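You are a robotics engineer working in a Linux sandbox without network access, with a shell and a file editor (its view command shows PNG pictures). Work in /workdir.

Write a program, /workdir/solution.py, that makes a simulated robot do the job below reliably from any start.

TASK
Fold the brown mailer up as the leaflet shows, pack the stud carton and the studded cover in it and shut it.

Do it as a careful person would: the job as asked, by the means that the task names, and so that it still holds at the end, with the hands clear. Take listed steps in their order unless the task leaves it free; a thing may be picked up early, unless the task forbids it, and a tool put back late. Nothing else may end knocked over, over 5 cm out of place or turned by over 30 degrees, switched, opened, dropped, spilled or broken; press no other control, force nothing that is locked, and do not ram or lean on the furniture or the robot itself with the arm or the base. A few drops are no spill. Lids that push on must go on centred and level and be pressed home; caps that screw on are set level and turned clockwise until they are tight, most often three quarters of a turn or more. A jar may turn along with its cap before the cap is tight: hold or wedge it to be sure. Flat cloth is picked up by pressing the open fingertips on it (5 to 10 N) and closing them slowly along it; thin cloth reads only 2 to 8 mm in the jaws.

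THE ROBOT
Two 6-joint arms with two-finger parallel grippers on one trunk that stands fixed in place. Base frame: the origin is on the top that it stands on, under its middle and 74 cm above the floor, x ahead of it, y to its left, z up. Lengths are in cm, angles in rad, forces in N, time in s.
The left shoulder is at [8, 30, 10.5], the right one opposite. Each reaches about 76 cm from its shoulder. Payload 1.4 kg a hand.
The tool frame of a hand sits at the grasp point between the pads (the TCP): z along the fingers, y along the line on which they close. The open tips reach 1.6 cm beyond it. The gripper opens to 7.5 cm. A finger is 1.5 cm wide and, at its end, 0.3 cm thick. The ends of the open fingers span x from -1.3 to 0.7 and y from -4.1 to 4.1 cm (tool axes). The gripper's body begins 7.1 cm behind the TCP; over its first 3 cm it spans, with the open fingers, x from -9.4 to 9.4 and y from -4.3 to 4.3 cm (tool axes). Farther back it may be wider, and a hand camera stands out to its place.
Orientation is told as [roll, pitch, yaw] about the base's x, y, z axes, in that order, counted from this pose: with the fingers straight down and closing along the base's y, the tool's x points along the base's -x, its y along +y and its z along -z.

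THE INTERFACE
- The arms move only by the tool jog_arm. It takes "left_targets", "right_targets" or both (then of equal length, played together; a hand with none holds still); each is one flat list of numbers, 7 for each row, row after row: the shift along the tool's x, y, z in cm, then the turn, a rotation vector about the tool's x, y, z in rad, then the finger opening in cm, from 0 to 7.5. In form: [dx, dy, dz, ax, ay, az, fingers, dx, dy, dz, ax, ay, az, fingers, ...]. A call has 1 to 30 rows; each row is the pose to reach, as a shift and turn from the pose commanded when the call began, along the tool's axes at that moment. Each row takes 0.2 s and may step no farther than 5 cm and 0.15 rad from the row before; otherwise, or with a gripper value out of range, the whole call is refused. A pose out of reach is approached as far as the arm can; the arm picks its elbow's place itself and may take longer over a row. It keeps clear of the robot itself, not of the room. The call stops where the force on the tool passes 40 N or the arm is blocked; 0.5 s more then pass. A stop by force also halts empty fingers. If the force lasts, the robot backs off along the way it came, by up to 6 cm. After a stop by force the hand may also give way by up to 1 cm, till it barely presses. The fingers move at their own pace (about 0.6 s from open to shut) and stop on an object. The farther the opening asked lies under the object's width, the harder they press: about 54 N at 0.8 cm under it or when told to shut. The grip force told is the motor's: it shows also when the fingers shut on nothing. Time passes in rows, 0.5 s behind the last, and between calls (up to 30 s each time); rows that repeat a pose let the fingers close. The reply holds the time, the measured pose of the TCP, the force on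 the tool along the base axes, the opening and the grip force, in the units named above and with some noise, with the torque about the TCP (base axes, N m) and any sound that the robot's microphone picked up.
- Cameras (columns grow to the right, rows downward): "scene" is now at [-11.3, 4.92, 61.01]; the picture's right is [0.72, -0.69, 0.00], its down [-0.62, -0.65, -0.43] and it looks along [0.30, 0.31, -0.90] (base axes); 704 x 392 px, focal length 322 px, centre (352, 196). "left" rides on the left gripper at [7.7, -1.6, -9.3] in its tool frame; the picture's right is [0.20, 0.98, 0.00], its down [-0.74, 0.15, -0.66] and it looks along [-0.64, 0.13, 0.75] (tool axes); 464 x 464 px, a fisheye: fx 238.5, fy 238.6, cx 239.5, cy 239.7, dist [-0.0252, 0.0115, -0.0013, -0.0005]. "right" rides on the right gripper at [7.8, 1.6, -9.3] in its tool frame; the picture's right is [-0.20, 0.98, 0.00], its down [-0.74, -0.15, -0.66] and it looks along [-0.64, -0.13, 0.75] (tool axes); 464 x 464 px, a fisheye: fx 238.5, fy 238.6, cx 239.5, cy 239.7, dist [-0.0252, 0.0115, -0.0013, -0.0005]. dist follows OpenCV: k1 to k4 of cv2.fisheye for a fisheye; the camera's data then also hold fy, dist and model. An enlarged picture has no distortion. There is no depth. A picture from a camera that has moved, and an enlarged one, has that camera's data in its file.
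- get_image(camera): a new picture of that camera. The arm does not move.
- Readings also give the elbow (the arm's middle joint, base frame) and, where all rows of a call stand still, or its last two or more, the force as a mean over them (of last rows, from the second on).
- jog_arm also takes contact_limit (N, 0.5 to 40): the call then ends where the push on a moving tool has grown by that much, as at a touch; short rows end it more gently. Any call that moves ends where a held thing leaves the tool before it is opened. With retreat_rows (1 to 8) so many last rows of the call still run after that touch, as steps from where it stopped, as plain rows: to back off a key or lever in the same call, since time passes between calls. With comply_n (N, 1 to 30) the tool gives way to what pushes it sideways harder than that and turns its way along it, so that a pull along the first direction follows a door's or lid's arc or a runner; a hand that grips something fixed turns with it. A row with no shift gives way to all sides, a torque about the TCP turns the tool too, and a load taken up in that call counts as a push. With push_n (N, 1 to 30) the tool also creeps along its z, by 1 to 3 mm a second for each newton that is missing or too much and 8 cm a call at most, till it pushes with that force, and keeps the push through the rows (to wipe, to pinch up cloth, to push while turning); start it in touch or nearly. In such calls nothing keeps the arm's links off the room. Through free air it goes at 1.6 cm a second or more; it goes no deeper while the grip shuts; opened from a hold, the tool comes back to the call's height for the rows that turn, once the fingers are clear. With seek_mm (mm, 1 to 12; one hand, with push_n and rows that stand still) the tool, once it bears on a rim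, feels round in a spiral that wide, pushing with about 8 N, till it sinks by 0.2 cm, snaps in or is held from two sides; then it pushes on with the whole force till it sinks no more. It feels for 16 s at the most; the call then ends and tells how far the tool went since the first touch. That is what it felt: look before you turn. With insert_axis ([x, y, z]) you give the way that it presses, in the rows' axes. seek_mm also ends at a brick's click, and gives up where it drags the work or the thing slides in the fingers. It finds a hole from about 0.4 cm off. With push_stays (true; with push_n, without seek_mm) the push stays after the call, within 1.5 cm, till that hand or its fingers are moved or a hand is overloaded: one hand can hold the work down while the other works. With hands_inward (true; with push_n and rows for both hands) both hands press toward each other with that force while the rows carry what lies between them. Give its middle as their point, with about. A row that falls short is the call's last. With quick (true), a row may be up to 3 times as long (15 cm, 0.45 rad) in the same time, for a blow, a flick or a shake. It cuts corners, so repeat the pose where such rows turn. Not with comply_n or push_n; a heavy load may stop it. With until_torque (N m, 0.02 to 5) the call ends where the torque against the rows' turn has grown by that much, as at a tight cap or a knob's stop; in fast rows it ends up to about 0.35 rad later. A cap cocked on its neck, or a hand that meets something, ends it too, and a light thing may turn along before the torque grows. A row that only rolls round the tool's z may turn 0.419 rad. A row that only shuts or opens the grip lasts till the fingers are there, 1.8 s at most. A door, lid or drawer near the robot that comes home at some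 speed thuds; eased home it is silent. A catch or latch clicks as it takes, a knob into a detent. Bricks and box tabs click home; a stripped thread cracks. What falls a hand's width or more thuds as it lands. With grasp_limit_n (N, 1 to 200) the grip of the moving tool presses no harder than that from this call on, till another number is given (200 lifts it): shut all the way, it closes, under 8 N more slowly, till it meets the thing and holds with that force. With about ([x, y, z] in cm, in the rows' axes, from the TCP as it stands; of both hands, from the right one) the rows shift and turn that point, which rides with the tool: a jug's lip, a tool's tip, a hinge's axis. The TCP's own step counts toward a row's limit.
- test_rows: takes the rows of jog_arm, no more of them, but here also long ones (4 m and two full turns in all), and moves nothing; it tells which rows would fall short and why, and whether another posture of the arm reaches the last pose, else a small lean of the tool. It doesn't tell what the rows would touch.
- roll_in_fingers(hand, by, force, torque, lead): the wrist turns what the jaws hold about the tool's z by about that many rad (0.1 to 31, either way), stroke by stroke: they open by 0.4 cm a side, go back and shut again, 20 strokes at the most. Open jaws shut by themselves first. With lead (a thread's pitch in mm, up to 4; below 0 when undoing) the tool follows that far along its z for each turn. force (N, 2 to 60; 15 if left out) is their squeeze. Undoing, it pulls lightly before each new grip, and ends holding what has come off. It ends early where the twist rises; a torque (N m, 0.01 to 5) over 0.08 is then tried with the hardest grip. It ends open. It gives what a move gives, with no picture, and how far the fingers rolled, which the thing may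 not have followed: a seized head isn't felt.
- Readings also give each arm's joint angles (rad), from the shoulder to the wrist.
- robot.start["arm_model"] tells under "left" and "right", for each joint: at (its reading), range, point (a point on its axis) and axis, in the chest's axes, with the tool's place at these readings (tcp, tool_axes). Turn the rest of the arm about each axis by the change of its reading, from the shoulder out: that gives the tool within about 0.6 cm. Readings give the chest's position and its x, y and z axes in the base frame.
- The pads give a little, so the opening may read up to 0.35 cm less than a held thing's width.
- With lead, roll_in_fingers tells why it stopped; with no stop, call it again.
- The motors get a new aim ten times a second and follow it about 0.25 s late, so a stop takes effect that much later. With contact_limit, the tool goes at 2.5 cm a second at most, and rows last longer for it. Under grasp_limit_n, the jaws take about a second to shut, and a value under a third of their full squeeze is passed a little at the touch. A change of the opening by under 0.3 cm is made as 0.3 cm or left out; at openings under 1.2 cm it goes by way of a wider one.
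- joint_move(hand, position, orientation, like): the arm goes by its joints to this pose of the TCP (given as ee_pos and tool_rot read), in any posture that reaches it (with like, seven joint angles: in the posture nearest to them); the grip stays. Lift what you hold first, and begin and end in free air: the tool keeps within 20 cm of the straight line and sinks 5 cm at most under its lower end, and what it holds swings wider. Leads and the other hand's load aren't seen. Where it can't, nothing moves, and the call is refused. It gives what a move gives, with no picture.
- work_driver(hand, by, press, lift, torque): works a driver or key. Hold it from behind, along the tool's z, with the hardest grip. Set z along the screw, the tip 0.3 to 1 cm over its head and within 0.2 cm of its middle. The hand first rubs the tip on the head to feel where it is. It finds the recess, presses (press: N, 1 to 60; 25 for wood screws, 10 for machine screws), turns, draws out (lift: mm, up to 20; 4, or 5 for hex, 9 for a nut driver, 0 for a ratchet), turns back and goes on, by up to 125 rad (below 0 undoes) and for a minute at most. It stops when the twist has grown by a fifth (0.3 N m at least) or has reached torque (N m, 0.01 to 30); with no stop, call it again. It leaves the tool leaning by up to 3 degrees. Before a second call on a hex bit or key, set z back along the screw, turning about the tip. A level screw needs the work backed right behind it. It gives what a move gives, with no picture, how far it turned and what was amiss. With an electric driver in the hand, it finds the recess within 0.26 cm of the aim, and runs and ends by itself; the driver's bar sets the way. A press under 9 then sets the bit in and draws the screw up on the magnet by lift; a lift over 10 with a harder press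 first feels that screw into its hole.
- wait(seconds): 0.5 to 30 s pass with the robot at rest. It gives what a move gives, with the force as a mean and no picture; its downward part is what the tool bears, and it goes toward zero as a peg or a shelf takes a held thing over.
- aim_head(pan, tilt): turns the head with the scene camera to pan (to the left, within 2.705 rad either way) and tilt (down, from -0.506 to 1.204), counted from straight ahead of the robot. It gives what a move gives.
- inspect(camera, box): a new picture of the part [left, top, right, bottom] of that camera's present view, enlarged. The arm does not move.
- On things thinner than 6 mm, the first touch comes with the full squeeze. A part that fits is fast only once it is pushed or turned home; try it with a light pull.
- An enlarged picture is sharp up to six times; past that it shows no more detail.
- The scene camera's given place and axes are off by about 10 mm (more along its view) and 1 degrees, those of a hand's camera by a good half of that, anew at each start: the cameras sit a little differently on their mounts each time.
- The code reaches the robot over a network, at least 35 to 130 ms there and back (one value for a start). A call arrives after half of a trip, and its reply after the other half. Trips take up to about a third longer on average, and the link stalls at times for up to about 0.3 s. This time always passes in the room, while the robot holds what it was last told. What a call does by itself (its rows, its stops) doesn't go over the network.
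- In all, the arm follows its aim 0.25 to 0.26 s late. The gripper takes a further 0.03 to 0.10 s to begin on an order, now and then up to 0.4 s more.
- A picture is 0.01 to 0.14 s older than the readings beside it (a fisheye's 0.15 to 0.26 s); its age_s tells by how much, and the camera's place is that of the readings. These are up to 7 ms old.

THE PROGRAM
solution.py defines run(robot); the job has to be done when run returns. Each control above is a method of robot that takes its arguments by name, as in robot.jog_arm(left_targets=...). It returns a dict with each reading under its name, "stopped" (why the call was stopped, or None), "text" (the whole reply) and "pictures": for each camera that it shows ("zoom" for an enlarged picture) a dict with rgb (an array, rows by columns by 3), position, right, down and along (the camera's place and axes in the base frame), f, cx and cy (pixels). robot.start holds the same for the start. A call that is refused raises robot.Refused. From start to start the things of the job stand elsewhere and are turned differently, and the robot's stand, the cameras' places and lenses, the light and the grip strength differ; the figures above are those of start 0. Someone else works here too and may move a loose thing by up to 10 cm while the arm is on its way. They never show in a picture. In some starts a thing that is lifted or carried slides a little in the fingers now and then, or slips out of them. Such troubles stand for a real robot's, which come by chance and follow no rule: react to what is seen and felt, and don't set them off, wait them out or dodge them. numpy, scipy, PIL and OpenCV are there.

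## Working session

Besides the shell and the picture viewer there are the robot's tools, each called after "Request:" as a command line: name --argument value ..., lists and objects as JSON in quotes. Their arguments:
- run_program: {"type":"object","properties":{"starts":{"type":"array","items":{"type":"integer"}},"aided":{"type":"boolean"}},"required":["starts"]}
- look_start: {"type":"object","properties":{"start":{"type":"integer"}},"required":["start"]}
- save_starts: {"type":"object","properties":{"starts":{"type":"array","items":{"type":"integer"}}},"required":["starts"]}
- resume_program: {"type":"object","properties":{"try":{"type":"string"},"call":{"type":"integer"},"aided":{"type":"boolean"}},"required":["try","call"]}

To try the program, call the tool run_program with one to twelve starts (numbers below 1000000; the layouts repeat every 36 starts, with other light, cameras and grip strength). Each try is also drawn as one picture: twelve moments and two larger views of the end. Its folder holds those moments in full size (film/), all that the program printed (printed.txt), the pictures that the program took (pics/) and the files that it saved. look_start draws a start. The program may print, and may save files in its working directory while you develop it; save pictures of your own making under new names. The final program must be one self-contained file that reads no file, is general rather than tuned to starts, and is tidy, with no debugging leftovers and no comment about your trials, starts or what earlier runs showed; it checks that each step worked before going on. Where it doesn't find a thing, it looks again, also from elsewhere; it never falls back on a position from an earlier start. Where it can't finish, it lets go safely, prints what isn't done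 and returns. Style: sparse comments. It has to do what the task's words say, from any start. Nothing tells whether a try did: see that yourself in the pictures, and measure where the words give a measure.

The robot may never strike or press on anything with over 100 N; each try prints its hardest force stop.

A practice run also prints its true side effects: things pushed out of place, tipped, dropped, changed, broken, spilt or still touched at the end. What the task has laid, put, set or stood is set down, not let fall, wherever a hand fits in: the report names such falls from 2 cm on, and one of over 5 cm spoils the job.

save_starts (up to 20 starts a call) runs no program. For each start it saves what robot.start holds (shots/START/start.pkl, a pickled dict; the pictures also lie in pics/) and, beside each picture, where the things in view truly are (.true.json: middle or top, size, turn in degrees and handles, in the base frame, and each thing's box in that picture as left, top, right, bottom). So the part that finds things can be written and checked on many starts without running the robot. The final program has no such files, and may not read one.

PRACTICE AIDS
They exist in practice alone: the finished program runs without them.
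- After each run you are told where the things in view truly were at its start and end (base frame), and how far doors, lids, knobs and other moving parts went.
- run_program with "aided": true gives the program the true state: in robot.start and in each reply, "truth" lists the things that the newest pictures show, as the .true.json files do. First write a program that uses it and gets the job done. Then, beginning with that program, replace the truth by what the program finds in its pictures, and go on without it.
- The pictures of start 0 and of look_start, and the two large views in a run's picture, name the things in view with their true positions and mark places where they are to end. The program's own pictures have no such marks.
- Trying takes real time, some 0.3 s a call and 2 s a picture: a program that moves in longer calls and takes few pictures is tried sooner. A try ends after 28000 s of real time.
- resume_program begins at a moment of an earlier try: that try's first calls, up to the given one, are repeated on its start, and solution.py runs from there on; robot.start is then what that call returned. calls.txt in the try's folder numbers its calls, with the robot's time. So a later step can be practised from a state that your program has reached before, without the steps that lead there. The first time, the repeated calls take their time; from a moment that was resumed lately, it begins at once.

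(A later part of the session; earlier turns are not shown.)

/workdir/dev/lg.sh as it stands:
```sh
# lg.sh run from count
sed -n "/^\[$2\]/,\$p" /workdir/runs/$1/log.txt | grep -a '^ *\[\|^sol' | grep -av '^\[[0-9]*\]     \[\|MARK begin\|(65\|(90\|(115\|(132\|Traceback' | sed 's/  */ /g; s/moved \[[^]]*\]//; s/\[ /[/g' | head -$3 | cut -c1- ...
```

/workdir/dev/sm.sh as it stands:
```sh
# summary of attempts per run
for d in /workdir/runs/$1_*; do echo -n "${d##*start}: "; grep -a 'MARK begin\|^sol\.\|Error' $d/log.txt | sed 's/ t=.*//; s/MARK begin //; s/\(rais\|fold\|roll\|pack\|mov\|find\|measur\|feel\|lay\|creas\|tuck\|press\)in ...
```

```bash
cd /workdir; bash dev/sm.sh 093; grep -c SAG runs/093_*/log.txt; python dev/st.py 093 "tucking" LID,FLAP,F,box "." | cut -c1-150
```

```text
109: [536] tuck lid in AGAIN[560]; 
112: [506] tuck lid in AGAIN[530]; 
115: [115] lay mailer square !a move ended early (out of reach);  AGAIN[121];  !a move ended early (out of reach);  AGAIN[127];  !a move ended early (out of reach);  AGAIN[133];  !a move ended early (out of reach);  !it did not work in four attempts; 
118: [499] tuck lid in AGAIN[522];  !a move ended early (out of reach);  AGAIN[527];  !a move ended early (out of reach);  AGAIN[532];  !a move ended early (out of reach);  !it did not work in four attempts; 
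121: [497] tuck lid in AGAIN[520]; 
124: [506] fold right wing AGAIN[521]; [565] tuck lid in AGAIN[588];  !a move ended early (out of reach);  AGAIN[593];  !a move ended early (out of reach);  AGAIN[598];  !a move ended early (out of reach);  !it did not work in four attempts; 
127: [489] tuck lid in AGAIN[512]; 
130: [507] tuck lid in AGAIN[530]; [560] press lid home !the lid does not go down;  AGAIN[567];  !the lid does not go down;  AGAIN[574]; 
133: [515] tuck lid in AGAIN[538]; 
136: [114] lay mailer square !a move ended early (out of reach);  AGAIN[120];  !a move ended early (out of reach);  AGAIN[126];  !a move ended early (out of reach);  AGAIN[132];  !a move ended early (out of reach);  !it did not work in four attempts; 
139: [501] tuck lid in AGAIN[524];  AGAIN[545]; 
142: 
runs/093_start109/log.txt:0
runs/093_start112/log.txt:0
runs/093_start115/log.txt:0
runs/093_start118/log.txt:0
runs/093_start121/log.txt:0
runs/093_start124/log.txt:0
runs/093_start127/log.txt:0
runs/093_start130/log.txt:0
runs/093_start133/log.txt:0
runs/093_start136/log.txt:0
runs/093_start139/log.txt:0
runs/093_start142/log.txt:0
== 109 536 FLAP=62 [27.2 -5.6 7.]
   LOOK 0.013 err [0.34 -0.04 0.88] LID=0/1 FLAP=63/62
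   LOOK 0.013 err [0.33 -0.05 0.56] LID=1/1 FLAP=63/62
   seated [0.24 0.47 -1.15] 3.8 0.4 15.2 F[0.2,-2.4,9.5] op 3.57 LID=20 FLAP=111 [27.2 -5.6 7.]
   down -1.9 1.4 8.0 F[-0.2,0.2,3.3] op 3.53 LID=80 FLAP=75 [30.4 -4.9 6.]
   pressed -1.3 -0.1 7.0 F[-0.2,0.3,3.0] op 6.51 LID=85 FLAP=60 [30.5 -5. 6.]
   LOOK 0.016 err [0.27 -0.06 0.46] LID=50/52 FLAP=78/60
== 109 560 LID=52 FLAP=60 [30.5 -5. 6.]
   LOOK 0.014 err [0.3 -0.07 0.57] LID=50/52 FLAP=78/60
   LOOK 0.009 err [0.27 -0.08 0.63] LID=50/52 FLAP=78/60
   seated [-0.07 0.04 -0.4] -1.6 1.0 10.0 F[0.1,2.3,2.9] op 3.43 LID=81 FLAP=60 [32.5 -4.9 2.]
   down -2.3 1.0 7.9 F[-0.1,2.2,2.9] op 3.39 LID=85 FLAP=63 [33.3 -5. 2.]
   pressed -1.4 -0.1 6.9 F[-0.4,0.1,4.4] op 6.51 LID=85 FLAP=61 [33.4 -5. 3.]
   LOOK 0.016 err [0.37 -0.16 -0.56] LID=86/53 FLAP=93/61
== 112 506 FLAP=61 [27.9 -6.6 6.]
   LOOK 0.009 err [0.34 -0.04 -0.34] LID=1/0 FLAP=63/61
   LOOK 0.008 err [0.34 -0.05 -0.38] LID=1/0 FLAP=64/61
   seated [-0.33 0.21 0.26] 4.5 0.6 13.8 F[1.8,-4.0,6.0] op 3.57 LID=13 FLAP=131 [27.9 -6.5 5.]
   down -2.0 0.6 9.8 F[-2.2,1.2,7.9] op 3.55 LID=56 FLAP=144 [25.7 -7. 7.]
   pressed -0.4 -1.1 8.8 F[0.1,1.1,5.6] op 6.42 LID=59 FLAP=113 [26.4 -8.1 1.]
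   LOOK 0.015 err [0.38 -0.02 0.52] LID=35/34 FLAP=80/85
== 112 530 LID=34 FLAP=85 [25.6 -7.4 0.]
   LOOK 0.011 err [0.38 -0.03 0.54] LID=35/34 FLAP=80/85
   LOOK 0.011 err [0.36 -0.02 0.63] LID=35/34 FLAP=80/85
   seated [-0.13 0.26 -0.34] 0.1 0.7 12.1 F[2.4,-3.4,2.8] op 3.44 LID=51 FLAP=113 [27. -7.5 0.]
   down -1.8 1.2 8.6 F[-0.8,0.9,5.1] op 3.42 LID=74 FLAP=109 [27.2 -7.3 0.]
   pressed -1.1 0.2 6.9 F[0.2,0.4,4.0] op 6.37 LID=85 FLAP=94 [27.2 -7.4 0.]
   LOOK 0.014 err [0.39 0. 0.12] LID=86/74 FLAP=93/101
== 118 499 FLAP=62 [28. -6.2 5.]
   LOOK 0.014 err [0.2 -0.25 -0.2] LID=1/-0 FLAP=63/62
   LOOK 0.013 err [0.2 -0.26 -0.09] LID=1/-0 FLAP=63/62
   seated [0.02 -0.24 0.76] 4.3 1.3 13.4 F[4.4,-0.9,1.7] op 3.49 LID=8 FLAP=62 [24.5 -6.5 9.]
   down -1.3 1.1 9.8 F[2.0,1.0,7.2] op 3.44 LID=52 FLAP=61 [19.1 -8.2 25.]
   pressed -1.4 0.7 6.4 F[1.2,0.5,3.4] op 6.59 LID=26 FLAP=61 [15.5 -9.7 33.]
   LOOK 0.024 err [0.19 -0.37 0.4] LID=23/26 FLAP=81/61
== 118 522 LID=26 FLAP=61 [15.5 -9.7 33.]
  ! a move ended early (out of reach)
   LOOK 0.018 err [0.14 -0.23 0.29] LID=22/26 FLAP=77/61
== 118 527 LID=26 FLAP=61 [15.5 -9.7 33.]
  ! a move ended early (out of reach)
   LOOK 0.017 err [0.06 -0.27 -0.03] LID=21/26 FLAP=76/62
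== 118 532 LID=26 FLAP=62 [15.5 -9.5 33.]
  ! a move ended early (out of reach)
   LOOK 0.021 err [0.13 -0.31 0.01] LID=22/26 FLAP=82/62
  ! it did not work in four attempts
== 121 497 FLAP=65 [28.5 -6.5 5.]
   LOOK 0.016 err [-0.29 0.18 0.38] LID=0/-0 FLAP=64/65
   LOOK 0.014 err [-0.29 0.19 0.3] LID=0/-0 FLAP=64/65
   seated [-0.23 0.23 0.06] 4.5 0.7 14.0 F[4.5,-1.5,6.9] op 3.55 LID=11 FLAP=129 [28.4 -6.4 5.]
   down -2.1 1.2 8.6 F[-0.2,0.8,5.6] op 3.55 LID=69 FLAP=140 [27.3 -6.3 7.]
   pressed -0.8 -0.4 7.6 F[0.3,0.3,3.9] op 6.58 LID=76 FLAP=82 [27.8 -6.8 7.]
   LOOK 0.029 err [-0.28 0.14 0.62] LID=44/45 FLAP=81/82
== 121 520 LID=45 FLAP=82 [27.7 -6.8 7.]
   LOOK 0.023 err [-0.24 0.12 0.61] LID=44/45 FLAP=82/82
   LOOK 0.020 err [-0.25 0.13 0.61] LID=43/45 FLAP=82/82
   seated [-0.1 0.07 -0.1] -1.1 0.9 10.5 F[0.0,-1.9,1.9] op 3.38 LID=63 FLAP=105 [29.3 -6.7 8.]
   down -1.8 0.8 9.1 F[0.1,0.8,5.0] op 3.64 LID=73 FLAP=102 [29.9 -6.9 9.]
   pressed -1.1 0.1 6.6 F[0.4,-0.2,3.7] op 6.58 LID=87 FLAP=92 [29.7 -7. 9.]
   LOOK 0.025 err [-0.24 0.1 0.65] LID=86/87 FLAP=93/92
== 124 565 LID=5 FLAP=59 [28.1 -6.4 6.]
   LOOK 0.012 err [0.03 -0.02 0.01] LID=4/5 FLAP=63/59
   LOOK 0.010 err [-0.01 -0.02 -0.24] LID=5/5 FLAP=63/59
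   seated [0.11 -0.08 0.17] 3.5 1.1 13.8 F[2.6,-1.3,1.2] op 3.42 LID=11 FLAP=59 [24.2 -6.9 12.]
   down -2.2 0.6 9.5 F[-0.1,1.8,8.1] op 3.38 LID=70 FLAP=58 [20.1 -8. 24.]
   pressed -1.6 0.8 6.2 F[0.1,2.2,3.2] op 6.38 LID=36 FLAP=58 [15.3 -9.9 29.]
   LOOK 0.014 err [-0.07 -0.1 0.42] LID=34/36 FLAP=75/58
== 124 588 LID=36 FLAP=58 [15.3 -9.9 29.]
  ! a move ended early (out of reach)
   LOOK 0.011 err [0. -0.1 0.2] LID=33/35 FLAP=74/58
== 124 593 LID=35 FLAP=58 [15.1 -9.2 29.]
  ! a move ended early (out of reach)
   LOOK 0.013 err [-0.02 -0.09 -0.11] LID=31/34 FLAP=71/57
== 124 598 LID=34 FLAP=57 [14.8 -9.6 26.]
  ! a move ended early (out of reach)
   LOOK 0.015 err [-0.06 -0.05 -0.36] LID=29/33 FLAP=72/57
  ! it did not work in four attempts
== 127 489 FLAP=64 [28. -6.8 5.]
   LOOK 0.016 err [0.3 0.52 0.5] LID=2/0 FLAP=63/64
   LOOK 0.016 err [0.26 0.51 0.66] LID=3/0 FLAP=63/64
   seated [-0.8 -0.1 0.74] 4.9 1.0 13.4 F[2.8,-2.1,4.0] op 3.52 LID=4 FLAP=142 [27.6 -6.7 5.]
   down -2.2 0.9 9.9 F[0.0,0.7,8.0] op 3.58 LID=56 FLAP=144 [25.9 -7. 6.]
   pressed 2.2 -0.9 11.5 F[-0.8,3.6,13.5] op 6.42 LID=48 FLAP=109 [26.9 -8. 2.] tilt 15
   LOOK 0.018 err [0.35 0.42 0.34] LID=24/20 FLAP=78/78
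== 127 512 LID=20 FLAP=78 [24.2 -6.6 1.]
   LOOK 0.114 err [0.31 0.25 -0.03] LID=24/20
   held -1.6 10.1 4.5 F[-0.1,-2.4,3.2] op 0.89 LID=22 FLAP=93 [26.4 -5.9 2.]
   LOOK 0.003 err [0.29 0.36 0.77] LID=24/22
   LOOK 0.003 err [0.33 0.27 0.58] LID=25/22
   LOOK 0.016 err [0.34 0.49 1.04] LID=25/22 FLAP=78/83
   LOOK 0.016 err [0.34 0.48 1.13] LID=25/22 FLAP=78/83
   seated [-0.23 -0.03 0.03] 1.9 1.0 12.8 F[3.4,-2.0,2.9] op 3.36 LID=45 FLAP=112 [30.7 -5.9 -1.]
   down -1.5 1.1 8.8 F[1.1,-0.6,3.4] op 3.38 LID=75 FLAP=103 [30.9 -6.1 -1.]
   pressed -0.6 -0.0 7.7 F[0.7,0.9,3.9] op 6.53 LID=81 FLAP=97 [30.9 -6.2 -1.]
   LOOK 0.025 err [0.22 0.39 0.77] LID=86/49 FLAP=93/83
== 130 507 FLAP=65 [28.1 -6.3 5.]
   LOOK 0.011 err [0.34 -0.23 -0.75] LID=1/-1 FLAP=64/65
   LOOK 0.009 err [0.32 -0.23 -0.75] LID=1/-1 FLAP=64/65
   seated [-1.01 -0.13 1.09] 5.4 1.0 13.0 F[2.4,-0.3,3.8] op 3.5 LID=4 FLAP=144 [28.1 -6.2 5.]
   down -1.8 0.7 9.6 F[-0.9,3.0,8.1] op 3.56 LID=58 FLAP=144 [26.5 -7. 6.]
   pressed 1.4 -1.1 11.4 F[-2.1,2.7,13.8] op 6.45 LID=40 FLAP=110 [27.2 -8.1 2.] tilt 4
   LOOK 0.014 err [0.29 -0.26 -0.12] LID=25/22 FLAP=79/86
== 130 530 LID=22 FLAP=86 [24.4 -6.5 0.]
   LOOK 0.003 err [0.28 -0.38 0.1] LID=25/21
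   held -1.5 9.8 4.7 F[-1.1,0.9,4.5] op 0.9 LID=23 FLAP=92 [26.6 -5.8 2.]
   LOOK 0.003 err [0.38 -0.35 -0.51] LID=25/23
   LOOK 0.002 err [0.31 -0.36 -0.15] LID=25/23
   LOOK 0.009 err [0.33 -0.26 -0.02] LID=25/23 FLAP=79/86
   LOOK 0.010 err [0.34 -0.25 -0.06] LID=25/23 FLAP=79/86
   seated [-0.43 0.09 -0.15] 2.0 0.9 13.0 F[0.7,-0.1,2.9] op 3.53 LID=42 FLAP=114 [30.6 -5.3 0.]
   down -1.6 0.9 8.9 F[-0.5,0.9,5.2] op 3.53 LID=74 FLAP=106 [30.6 -5.7 0.]
   pressed -0.6 -0.0 7.7 F[0.7,0.1,3.9] op 6.51 LID=80 FLAP=98 [30.6 -5.7 0.]
   LOOK 0.024 err [0.31 -0.41 -0.27] LID=86/48 FLAP=93/86
== 133 515 FLAP=62 [27.9 -6.2 5.]
   LOOK 0.012 err [0.39 -0.25 0.15] LID=1/1 FLAP=64/62
   LOOK 0.012 err [0.39 -0.27 0.09] LID=1/1 FLAP=64/62
   seated [-0.8 0.23 0.08] 4.7 0.6 14.0 F[3.2,-2.2,5.4] op 3.42 LID=9 FLAP=136 [27.9 -6.2 5.]
   down -2.7 1.0 9.3 F[-0.6,-0.4,6.3] op 3.46 LID=64 FLAP=144 [25.8 -6.1 8.]
   pressed -0.9 -1.1 9.1 F[-1.7,3.3,8.7] op 6.38 LID=62 FLAP=100 [26.7 -7.1 8.]
   LOOK 0.025 err [0.36 -0.29 -0.28] LID=33/36 FLAP=83/86
== 133 538 LID=36 FLAP=86 [26.4 -6.8 8.]
   LOOK 0.019 err [0.35 -0.29 -0.05] LID=33/36 FLAP=83/86
   LOOK 0.016 err [0.33 -0.31 -0.15] LID=32/36 FLAP=83/86
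   seated [-0.21 0.1 -0.27] -0.1 0.9 11.9 F[-0.3,-2.5,3.3] op 3.43 LID=54 FLAP=109 [27.8 -6.5 7.]
   down -2.0 0.9 9.0 F[0.4,-0.5,4.0] op 3.41 LID=74 FLAP=106 [28.3 -6.6 8.]
   pressed -1.7 -0.2 6.7 F[-0.8,-1.0,3.3] op 6.4 LID=88 FLAP=92 [27.7 -7. 9.]
   LOOK 0.016 err [0.32 -0.31 0.34] LID=86/88 FLAP=93/92
== 139 501 FLAP=63 [28.1 -6.4 5.]
   LOOK 0.010 err [0.24 -0.1 -0.17] LID=1/0 FLAP=63/63
   LOOK 0.010 err [0.23 -0.09 -0.24] LID=1/0 FLAP=63/63
   seated [-0.7 0.15 0.33] 4.8 0.7 13.8 F[2.4,-2.1,6.3] op 3.51 LID=9 FLAP=135 [28.1 -6.4 5.]
   down -2.1 0.8 10.0 F[-1.1,-0.9,8.5] op 3.55 LID=54 FLAP=144 [25.8 -6.7 6.]
   pressed 0.0 -1.2 9.4 F[0.0,0.7,6.4] op 6.51 LID=54 FLAP=112 [27. -8. 1.]
   LOOK 0.014 err [0.16 -0.16 -0.57] LID=32/28 FLAP=78/85
== 139 524 LID=28 FLAP=85 [25.7 -6.7 0.]
   LOOK 0.010 err [0.14 -0.16 -0.45] LID=32/28 FLAP=78/85
   LOOK 0.011 err [0.14 -0.14 -0.39] LID=32/28 FLAP=78/85
   seated [-0.14 0.19 -0.19] 0.9 0.8 12.4 F[2.5,-3.2,3.2] op 3.55 LID=44 FLAP=122 [26.7 -6.9 0.]
   down -1.6 1.0 8.7 F[0.3,-1.0,3.4] op 3.55 LID=73 FLAP=116 [26.8 -6.9 0.]
   pressed -0.4 0.1 7.7 F[0.9,0.6,3.2] op 6.55 LID=78 FLAP=99 [26.8 -6.9 0.]
   LOOK 0.025 err [0.08 -0.06 0.22] LID=45/47 FLAP=79/85
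== 139 545 LID=47 FLAP=85 [26.8 -6.9 0.]
   LOOK 0.014 err [0.12 -0.08 -0.03] LID=45/47 FLAP=79/85
   LOOK 0.012 err [0.11 -0.09 -0.04] LID=46/47 FLAP=79/85
   seated [-0.14 0.17 -0.58] -1.3 0.9 10.7 F[0.3,0.2,1.7] op 3.44 LID=63 FLAP=103 [28.4 -6.9 -1.]
   down -2.1 1.0 9.0 F[-1.3,0.0,6.0] op 3.4 LID=74 FLAP=102 [28.7 -7.1 -1.]
   pressed -1.1 -0.2 6.8 F[-0.2,-0.1,3.0] op 6.4 LID=86 FLAP=94 [28.8 -7.1 -1.]
   LOOK 0.016 err [0.17 -0.08 -0.75] LID=86/86 FLAP=93/94
== 142 532 FLAP=64 [27.8 -6.3 5.]
   LOOK 0.019 err [0.49 -0.2 0.3] LID=0/-1 FLAP=63/64
   LOOK 0.019 err [0.49 -0.2 0.36] LID=-0/-1 FLAP=64/64
   seated [0.28 0.39 -1.06] 3.9 0.5 15.1 F[2.3,-1.4,11.1] op 3.53 LID=20 FLAP=110 [27.8 -6.3 5.]
   down -1.9 1.3 8.5 F[0.5,-0.1,3.5] op 3.49 LID=77 FLAP=69 [31.6 -5.9 3.]
   pressed -1.0 -0.0 7.0 F[-0.3,0.5,4.7] op 6.55 LID=84 FLAP=60 [31.6 -6. 3.]
   LOOK 0.021 err [0.43 -0.36 -0.26] LID=86/52 FLAP=93/60
```

```bash
cd /workdir; python dev/st.py 089 "tucking|pressing" LID,FLAP,F,box "seated|down|pressed|home" | cut -c1-150; python dev/st.py 093 "tuck flap" LID,FLAP,F,box "clasped|turned" | cut -c1-150; cat dev/t_lid.py; cat dev/d.sh; cat dev/ld.py; wc -l dev/fake.py
```

```text
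== 111 565 FLAP=63 [28.5 -6.5 4.]
   seated 1.5 4.5 0.5 15.4 F[3.3,-1.2,8.4] op 3.53 LID=12 FLAP=109 [28.5 -6.4 4.]
   down -2.1 1.4 9.1 F[-0.3,1.1,5.0] op 3.57 LID=69 FLAP=129 [28.3 -5.5 6.]
   pressed -0.7 -0.2 7.6 F[1.1,-0.3,4.5] op 6.35 LID=79 FLAP=99 [29. -6.1 6.]
== 111 586 LID=80 FLAP=98 [29. -6.1 6.]
   home -4.1 -0.0 5.7 F[0.8,-1.6,7.6] op 0.0 LID=91 FLAP=89 [29. -6.1 6.]
== 114 542 FLAP=64 [27.7 -5.6 7.]
   seated 1.1 4.6 0.7 15.7 F[1.5,0.4,6.7] op 3.5 LID=11 FLAP=108 [27.7 -5.6 7.]
   down -2.1 1.6 8.8 F[-0.9,-0.2,6.1] op 3.55 LID=72 FLAP=121 [28.3 -4.5 8.]
   pressed -0.5 -0.2 8.0 F[0.6,0.6,3.8] op 6.38 LID=76 FLAP=100 [28.8 -4.7 8.]
== 114 563 LID=76 FLAP=100 [28.8 -4.7 8.]
   home -3.6 0.1 5.8 F[1.0,-1.9,5.9] op 0.0 LID=91 FLAP=89 [28.8 -4.7 8.]
== 120 538 FLAP=65 [28.1 -6.5 4.]
   seated 1.5 4.8 0.6 15.9 F[3.4,-1.2,7.9] op 3.51 LID=10 FLAP=104 [28.1 -6.5 4.]
   down -2.1 1.4 9.0 F[-0.8,-0.9,4.4] op 3.59 LID=71 FLAP=122 [28.6 -5.4 6.]
   pressed -0.1 -0.3 8.1 F[0.5,0.1,2.8] op 6.55 LID=75 FLAP=100 [29.3 -5.9 6.]
== 120 559 LID=76 FLAP=100 [29.3 -5.9 6.]
   home -3.7 0.2 5.9 F[0.0,1.3,3.8] op 0.0 LID=91 FLAP=89 [29.3 -6. 6.]
== 123 574 FLAP=66 [28. -6.6 5.]
   seated 1.3 4.8 0.7 15.9 F[2.2,0.9,8.8] op 3.6 LID=12 FLAP=97 [28. -6.5 5.]
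   down -1.7 1.4 8.3 F[0.9,0.8,3.5] op 3.5 LID=78 FLAP=70 [32. -6.5 3.]
   pressed -1.1 0.3 7.3 F[-0.6,1.6,3.0] op 6.53 LID=83 FLAP=66 [31.9 -6.6 3.]
== 123 595 LID=50 FLAP=66 [31.9 -6.6 3.]
  ! the box was moved
== 123 600 LID=50 FLAP=66 [32.8 -4. 2.]
  ! the box was moved
== 123 605 LID=50 FLAP=66 [32.1 -1.4 -7.]
  ! the box was moved
  ! it did not work in four attempts
== 126 520 FLAP=63 [28. -6.7 5.]
   seated 2.0 4.5 0.6 15.5 F[1.4,-0.8,8.7] op 3.52 LID=11 FLAP=109 [28. -6.7 5.]
   down -2.3 1.4 8.7 F[1.3,-1.1,4.7] op 3.56 LID=70 FLAP=131 [27.9 -5.7 7.]
   pressed -0.6 -0.3 7.8 F[1.7,0.3,4.2] op 6.54 LID=77 FLAP=100 [28.5 -6.4 7.]
== 126 541 LID=78 FLAP=99 [28.5 -6.4 7.]
   home -4.0 0.1 5.8 F[0.9,-2.2,7.8] op 0.0 LID=91 FLAP=89 [28.5 -6.4 7.]
== 129 477 FLAP=63 [28.5 -6.1 5.]
   seated 1.5 4.7 0.5 15.0 F[3.4,-1.1,8.1] op 3.66 LID=10 FLAP=117 [28.5 -6.1 5.]
   down -2.2 1.2 8.8 F[-1.1,-1.8,5.2] op 3.44 LID=70 FLAP=129 [28.4 -5.4 7.]
   pressed -0.1 -0.7 8.2 F[0.3,-0.7,3.8] op 6.57 LID=72 FLAP=102 [29. -5.8 7.]
== 129 498 LID=76 FLAP=100 [29. -5.8 7.]
   home -3.9 -0.0 5.8 F[2.3,-3.3,7.2] op 0.0 LID=91 FLAP=89 [29. -5.8 7.]
== 109 504  [28.1 6.1 -6.]
   clasped 6.2 6.7 21.2 F[-1.9,1.5,-0.5] op 0.21 FLAP=2 [27.3 -5.8 6.]
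   turned 3.1 6.9 16.9 F[-1.4,-2.8,2.1] op 0.21 FLAP=108 [27.8 -5.8 5.]
== 112 474  [27.8 6.4 -5.]
   clasped 6.2 6.7 21.4 F[-2.1,2.5,-0.8] op 0.21  [27.4 -5.9 7.]
   turned 3.2 6.8 16.8 F[-1.7,-2.9,2.1] op 0.21 LID=2 FLAP=107 [27.9 -5.7 5.]
== 118 467  [28.1 6.5 -5.]
   clasped 5.8 6.8 21.1 F[-3.1,2.1,0.2] op 0.2 LID=-2 [27.9 -5.3 7.]
   turned 3.0 6.8 17.0 F[-1.4,-4.9,1.1] op 0.2 FLAP=109 [28.3 -5.3 5.] tilt 1
== 121 465  [28.7 5.9 -6.]
   clasped 5.9 6.7 21.6 F[-2.2,2.3,0.6] op 0.2  [28.2 -5.7 6.]
   turned 3.1 6.9 16.8 F[-3.1,-2.0,2.3] op 0.2 FLAP=113 [28.4 -5.8 6.]
== 124 533 LID=8 [28.9 6.6 -4.]
   clasped 3.7 6.7 21.2 F[-0.8,0.9,-0.1] op 0.21 LID=6 FLAP=-6 [28. -5.7 7.]
   turned 1.2 6.8 16.6 F[-1.6,-3.8,3.3] op 0.21 LID=9 FLAP=103 [28.4 -5.9 5.]
== 127 457  [28.2 5.9 -6.] tilt 1
   clasped 5.8 6.6 21.6 F[-1.1,1.9,-0.2] op 0.2  [27.4 -6. 6.]
   turned 3.0 6.8 16.9 F[0.1,-4.5,1.1] op 0.2 FLAP=112 [27.6 -6. 5.]
== 130 475  [28. 6.3 -5.] tilt 1
   clasped 6.2 6.7 21.5 F[-1.6,0.6,-0.1] op 0.19 LID=-4 FLAP=4 [27.5 -5.5 7.] tilt 1
   turned 3.1 6.8 16.9 F[-1.7,-4.1,2.8] op 0.19 FLAP=113 [27.8 -5.6 6.] tilt 1
== 133 483  [27.8 6.7 -6.]
   clasped 6.0 6.7 21.3 F[-1.3,1.0,-0.1] op 0.2  [27.6 -5.2 7.]
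   turned 3.1 6.9 16.9 F[-1.4,-3.0,2.7] op 0.2 LID=2 FLAP=108 [27.8 -5.2 6.]
== 139 469  [28.2 6.1 -6.] tilt 1
   clasped 6.1 6.7 21.3 F[-2.8,1.2,0.9] op 0.18  [27.6 -5.6 7.]
   turned 3.1 6.8 16.8 F[0.5,-4.2,2.4] op 0.18 FLAP=109 [27.9 -5.4 6.]
== 142 500  [27.7 6.5 -5.]
   clasped 6.2 6.5 21.6 F[-2.5,0.9,-0.2] op 0.22 LID=-2 FLAP=2 [27.5 -5.2 7.]
   turned 3.2 6.8 16.8 F[-1.3,-4.8,2.2] op 0.22 LID=-2 FLAP=111 [27.9 -5.1 6.]
import sys; sys.path[:0]=['/workdir/dev','/workdir']
from fake import *
import io,contextlib
def go(muf=.72,err=(0,0),mu=.5,k=1.7,fl=.33,verbose=0,fn='shut_lid',ang={}):
    r,j=dry(box=(*LID_PLACE,),muf=muf,mu=mu,angles={**TRAY,'lWG':90,'rWG':90,'FLAP':63,**ang},items=((LID_PLACE[0]+.5,-10,6,.3),(LID_PLACE[0],-2,6,.3)),edge=50)
    m=r.m
    for n in('BW','FW'): m.jnt_stiffness[m.joint(n).id]*=40; m.dof_damping[m.joint(n).dofadr[0]]*=5
    for n in('LID','FLAP'): m.jnt_stiffness[m.joint(n).id]*=k
    r.peak=fl; m.dof_solimp[m.joint('LID').dofadr[0],:2]=.9999; m.dof_solref[m.joint('LID').dofadr[0],0]=.004
    j.look=lambda *a:0; j.unmoved=lambda:True; j.box=j.box+[err[0],0,0]; j.left.fit[8]=err[1]; j.locked=list(j.arms)
    out=[]; g=j.go
    def go(*a,**kw):
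        g(*a,**kw); out.append('%d/%d'%(j.T['LID']['now'],j.T['FLAP']['now']))
    j.go=go; j.verbose=verbose
    with contextlib.redirect_stdout(sys.stdout if verbose else io.StringIO()):
        try: (getattr(Job,fn) if isinstance(fn,str) else fn)(j,j.left)
        except Failed as e: out.append(str(e))
    print(muf,err,mu,k,fl,' '.join(out),'slid %.1f'%(j.tbox()[0]-LID_PLACE[0]))
    return r,j
if __name__=='__main__':
    for muf in(.45,.72,1.2):
        for err in((0,0),(.6,.6),(-.6,-.6),(.6,-.6),(-.6,.6)): go(muf,err)
    go(mu=.3,fl=.2); go(k=1,fl=0); go(k=3,fl=.05)
cd /workdir; python dev/dry.py "$1" 2>&1 | sed 's/  */ /g; s/ [lr]\(OW\|IW\|WT\)=[0-9]*//g; s/ [lr][FB]E=..//g; s/F\[0, 0, 0\]//; s/ t=[0-9.]*//' | grep -v 'begin\|MOVED c\|File\|~~\|^$' | cut -c1-170
import sys; sys.path.insert(0,'/workdir/dev')
from h import *
def load(st,n):
    for g in glob.glob(f'/workdir/states/s{st}_*.pkl'):
        d=pickle.load(open(g,'rb'))
        if d['n']==n:
            j=Dev.__new__(Dev); j.__dict__.update(d); return j
def cl(j,a,q=None,op=None):
    b=a.balls(q,op); H=b[:36]; o=cdist(H[:,:3],b[36:43,:3])-b[36:43,3]-H[:,3:]
    t=norm(b[:,:2])-4.8-b[:,3]; bs=norm((H[:,:3]-a.base)[:,:2])-H[:,3]
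    print('own %.1f'%o.min(),np.unravel_index(o.argmin(),o.shape),'trunk %.1f'%t.min(),b[t.argmin()],'base %.1f'%bs.min(),H[bs.argmin()],'low %.1f'%(b[:,2]-b[:,3]).min(),b[(b[:,2]-b[:,3]).argmin()],a.q if q is None else q)
if __name__=='__main__':
  for st,n in((108,199),):
    j=load(st,n); cl(j,j.right); print(j.right.fit,j.right.pose()[0],j.right.chain(j.right.q)[0]); print(j.right.limits)
136 dev/fake.py
```

```bash
cd /workdir; bash dev/lg.sh 093_start115 115 8 330; bash dev/lg.sh 093_start136 114 6 330; sed -n '115,120p' runs/093_start115/calls.txt | cut -c1-200;  python dev/st.py 093_start124 "right wing" LID,rWG,F,box "." | cut -c1-150
```

```text
[115] LOOK 0.049 err [0.02 0.17 -0.34]  0.3s
 [116] TIGHT arms 51.8 trunk 22.0 own 1.4
 [117] TIGHT arms 51.7 trunk 22.0 own -0.1
 [117] TXT ["right hand out of reach, approached as far as the arm can: row 3 (row 3: the arm would meet the robot's body; short by 0.8 cm and 0.0 rad)"]
 [118] TXT ["right hand out of reach, approached as far as the arm can: row 1 (row 1: the arm would meet the robot's body; short by 1.5 cm and 0.017 rad)"]
[118] FAILED in rows.items()}, hold, **options)
sol.Failed: a move ended early (out of reach)
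 [119] TIGHT arms 51.3 trunk 22.0 own 0.7
[114] LOOK 0.034 err [-0.39 -0.25 0.17]  0.3s
 [115] TIGHT arms 51.6 trunk 22.4 own 0.5
 [116] TIGHT arms 52.1 trunk 22.4 own -1.2
 [116] TXT ["right hand out of reach, approached as far as the arm can: row 1 (row 1: the arm would meet the robot's body; short by 0.9 cm and 0.017 rad)"]
 [117] TXT ["right hand out of reach, approached as far as the arm can: row 1 (row 1: the arm would meet the robot's body; short by 2.3 cm and 0.017 rad)"]
[117] FAILED in rows.items()}, hold, **options)
115 192.6 s inspect
116 195.0 s jog_arm
117 196.2 s jog_arm
118 197.0 s jog_arm
119 199.0 s jog_arm
120 201.2 s jog_arm
== 124 506  [27.4 -7.6 -10.]
   LOOK 0.008 err [0.02 0.06 -0.24] LID=-1/-0
   held -2.0 10.3 4.2 F[0.1,-0.7,2.4] op 0.87  [27.4 -7.8 -10.]
   LOOK 0.007 err [0.08 0.09 0.74] LID=0/-0
   poked 4.3 8.9 12.0 F[-1.1,-5.1,-0.4] op 6.02 LID=10 rWG=30 [28.1 6.2 -7.] tilt 1
   pinched 0.0 7.0 3.9 12.5 F[1.9,-7.4,2.2] op 2.53 LID=18 rWG=22 [28.2 7. -6.]
   LOOK 0.012 err [0.03 0.08 0.69] LID=5/8 rWG=28/31
== 124 521 LID=8 rWG=31 [27.2 5.3 -9.]
   LOOK 0.010 err [0.11 0.2 0.39] LID=4/8
   poked 1.6 8.7 11.1 F[-2.1,-4.1,-0.9] op 6.02 LID=10 rWG=97 [28.8 6.3 -4.] tilt 1
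   pinched 1.5 4.9 4.0 12.6 F[-0.3,-4.5,1.1] op 2.64 LID=12 rWG=153 [28.9 6.7 -3.] tilt 1
   LOOK 0.005 err [0.07 0.13 0.45] LID=3/8 rWG=90/90
```

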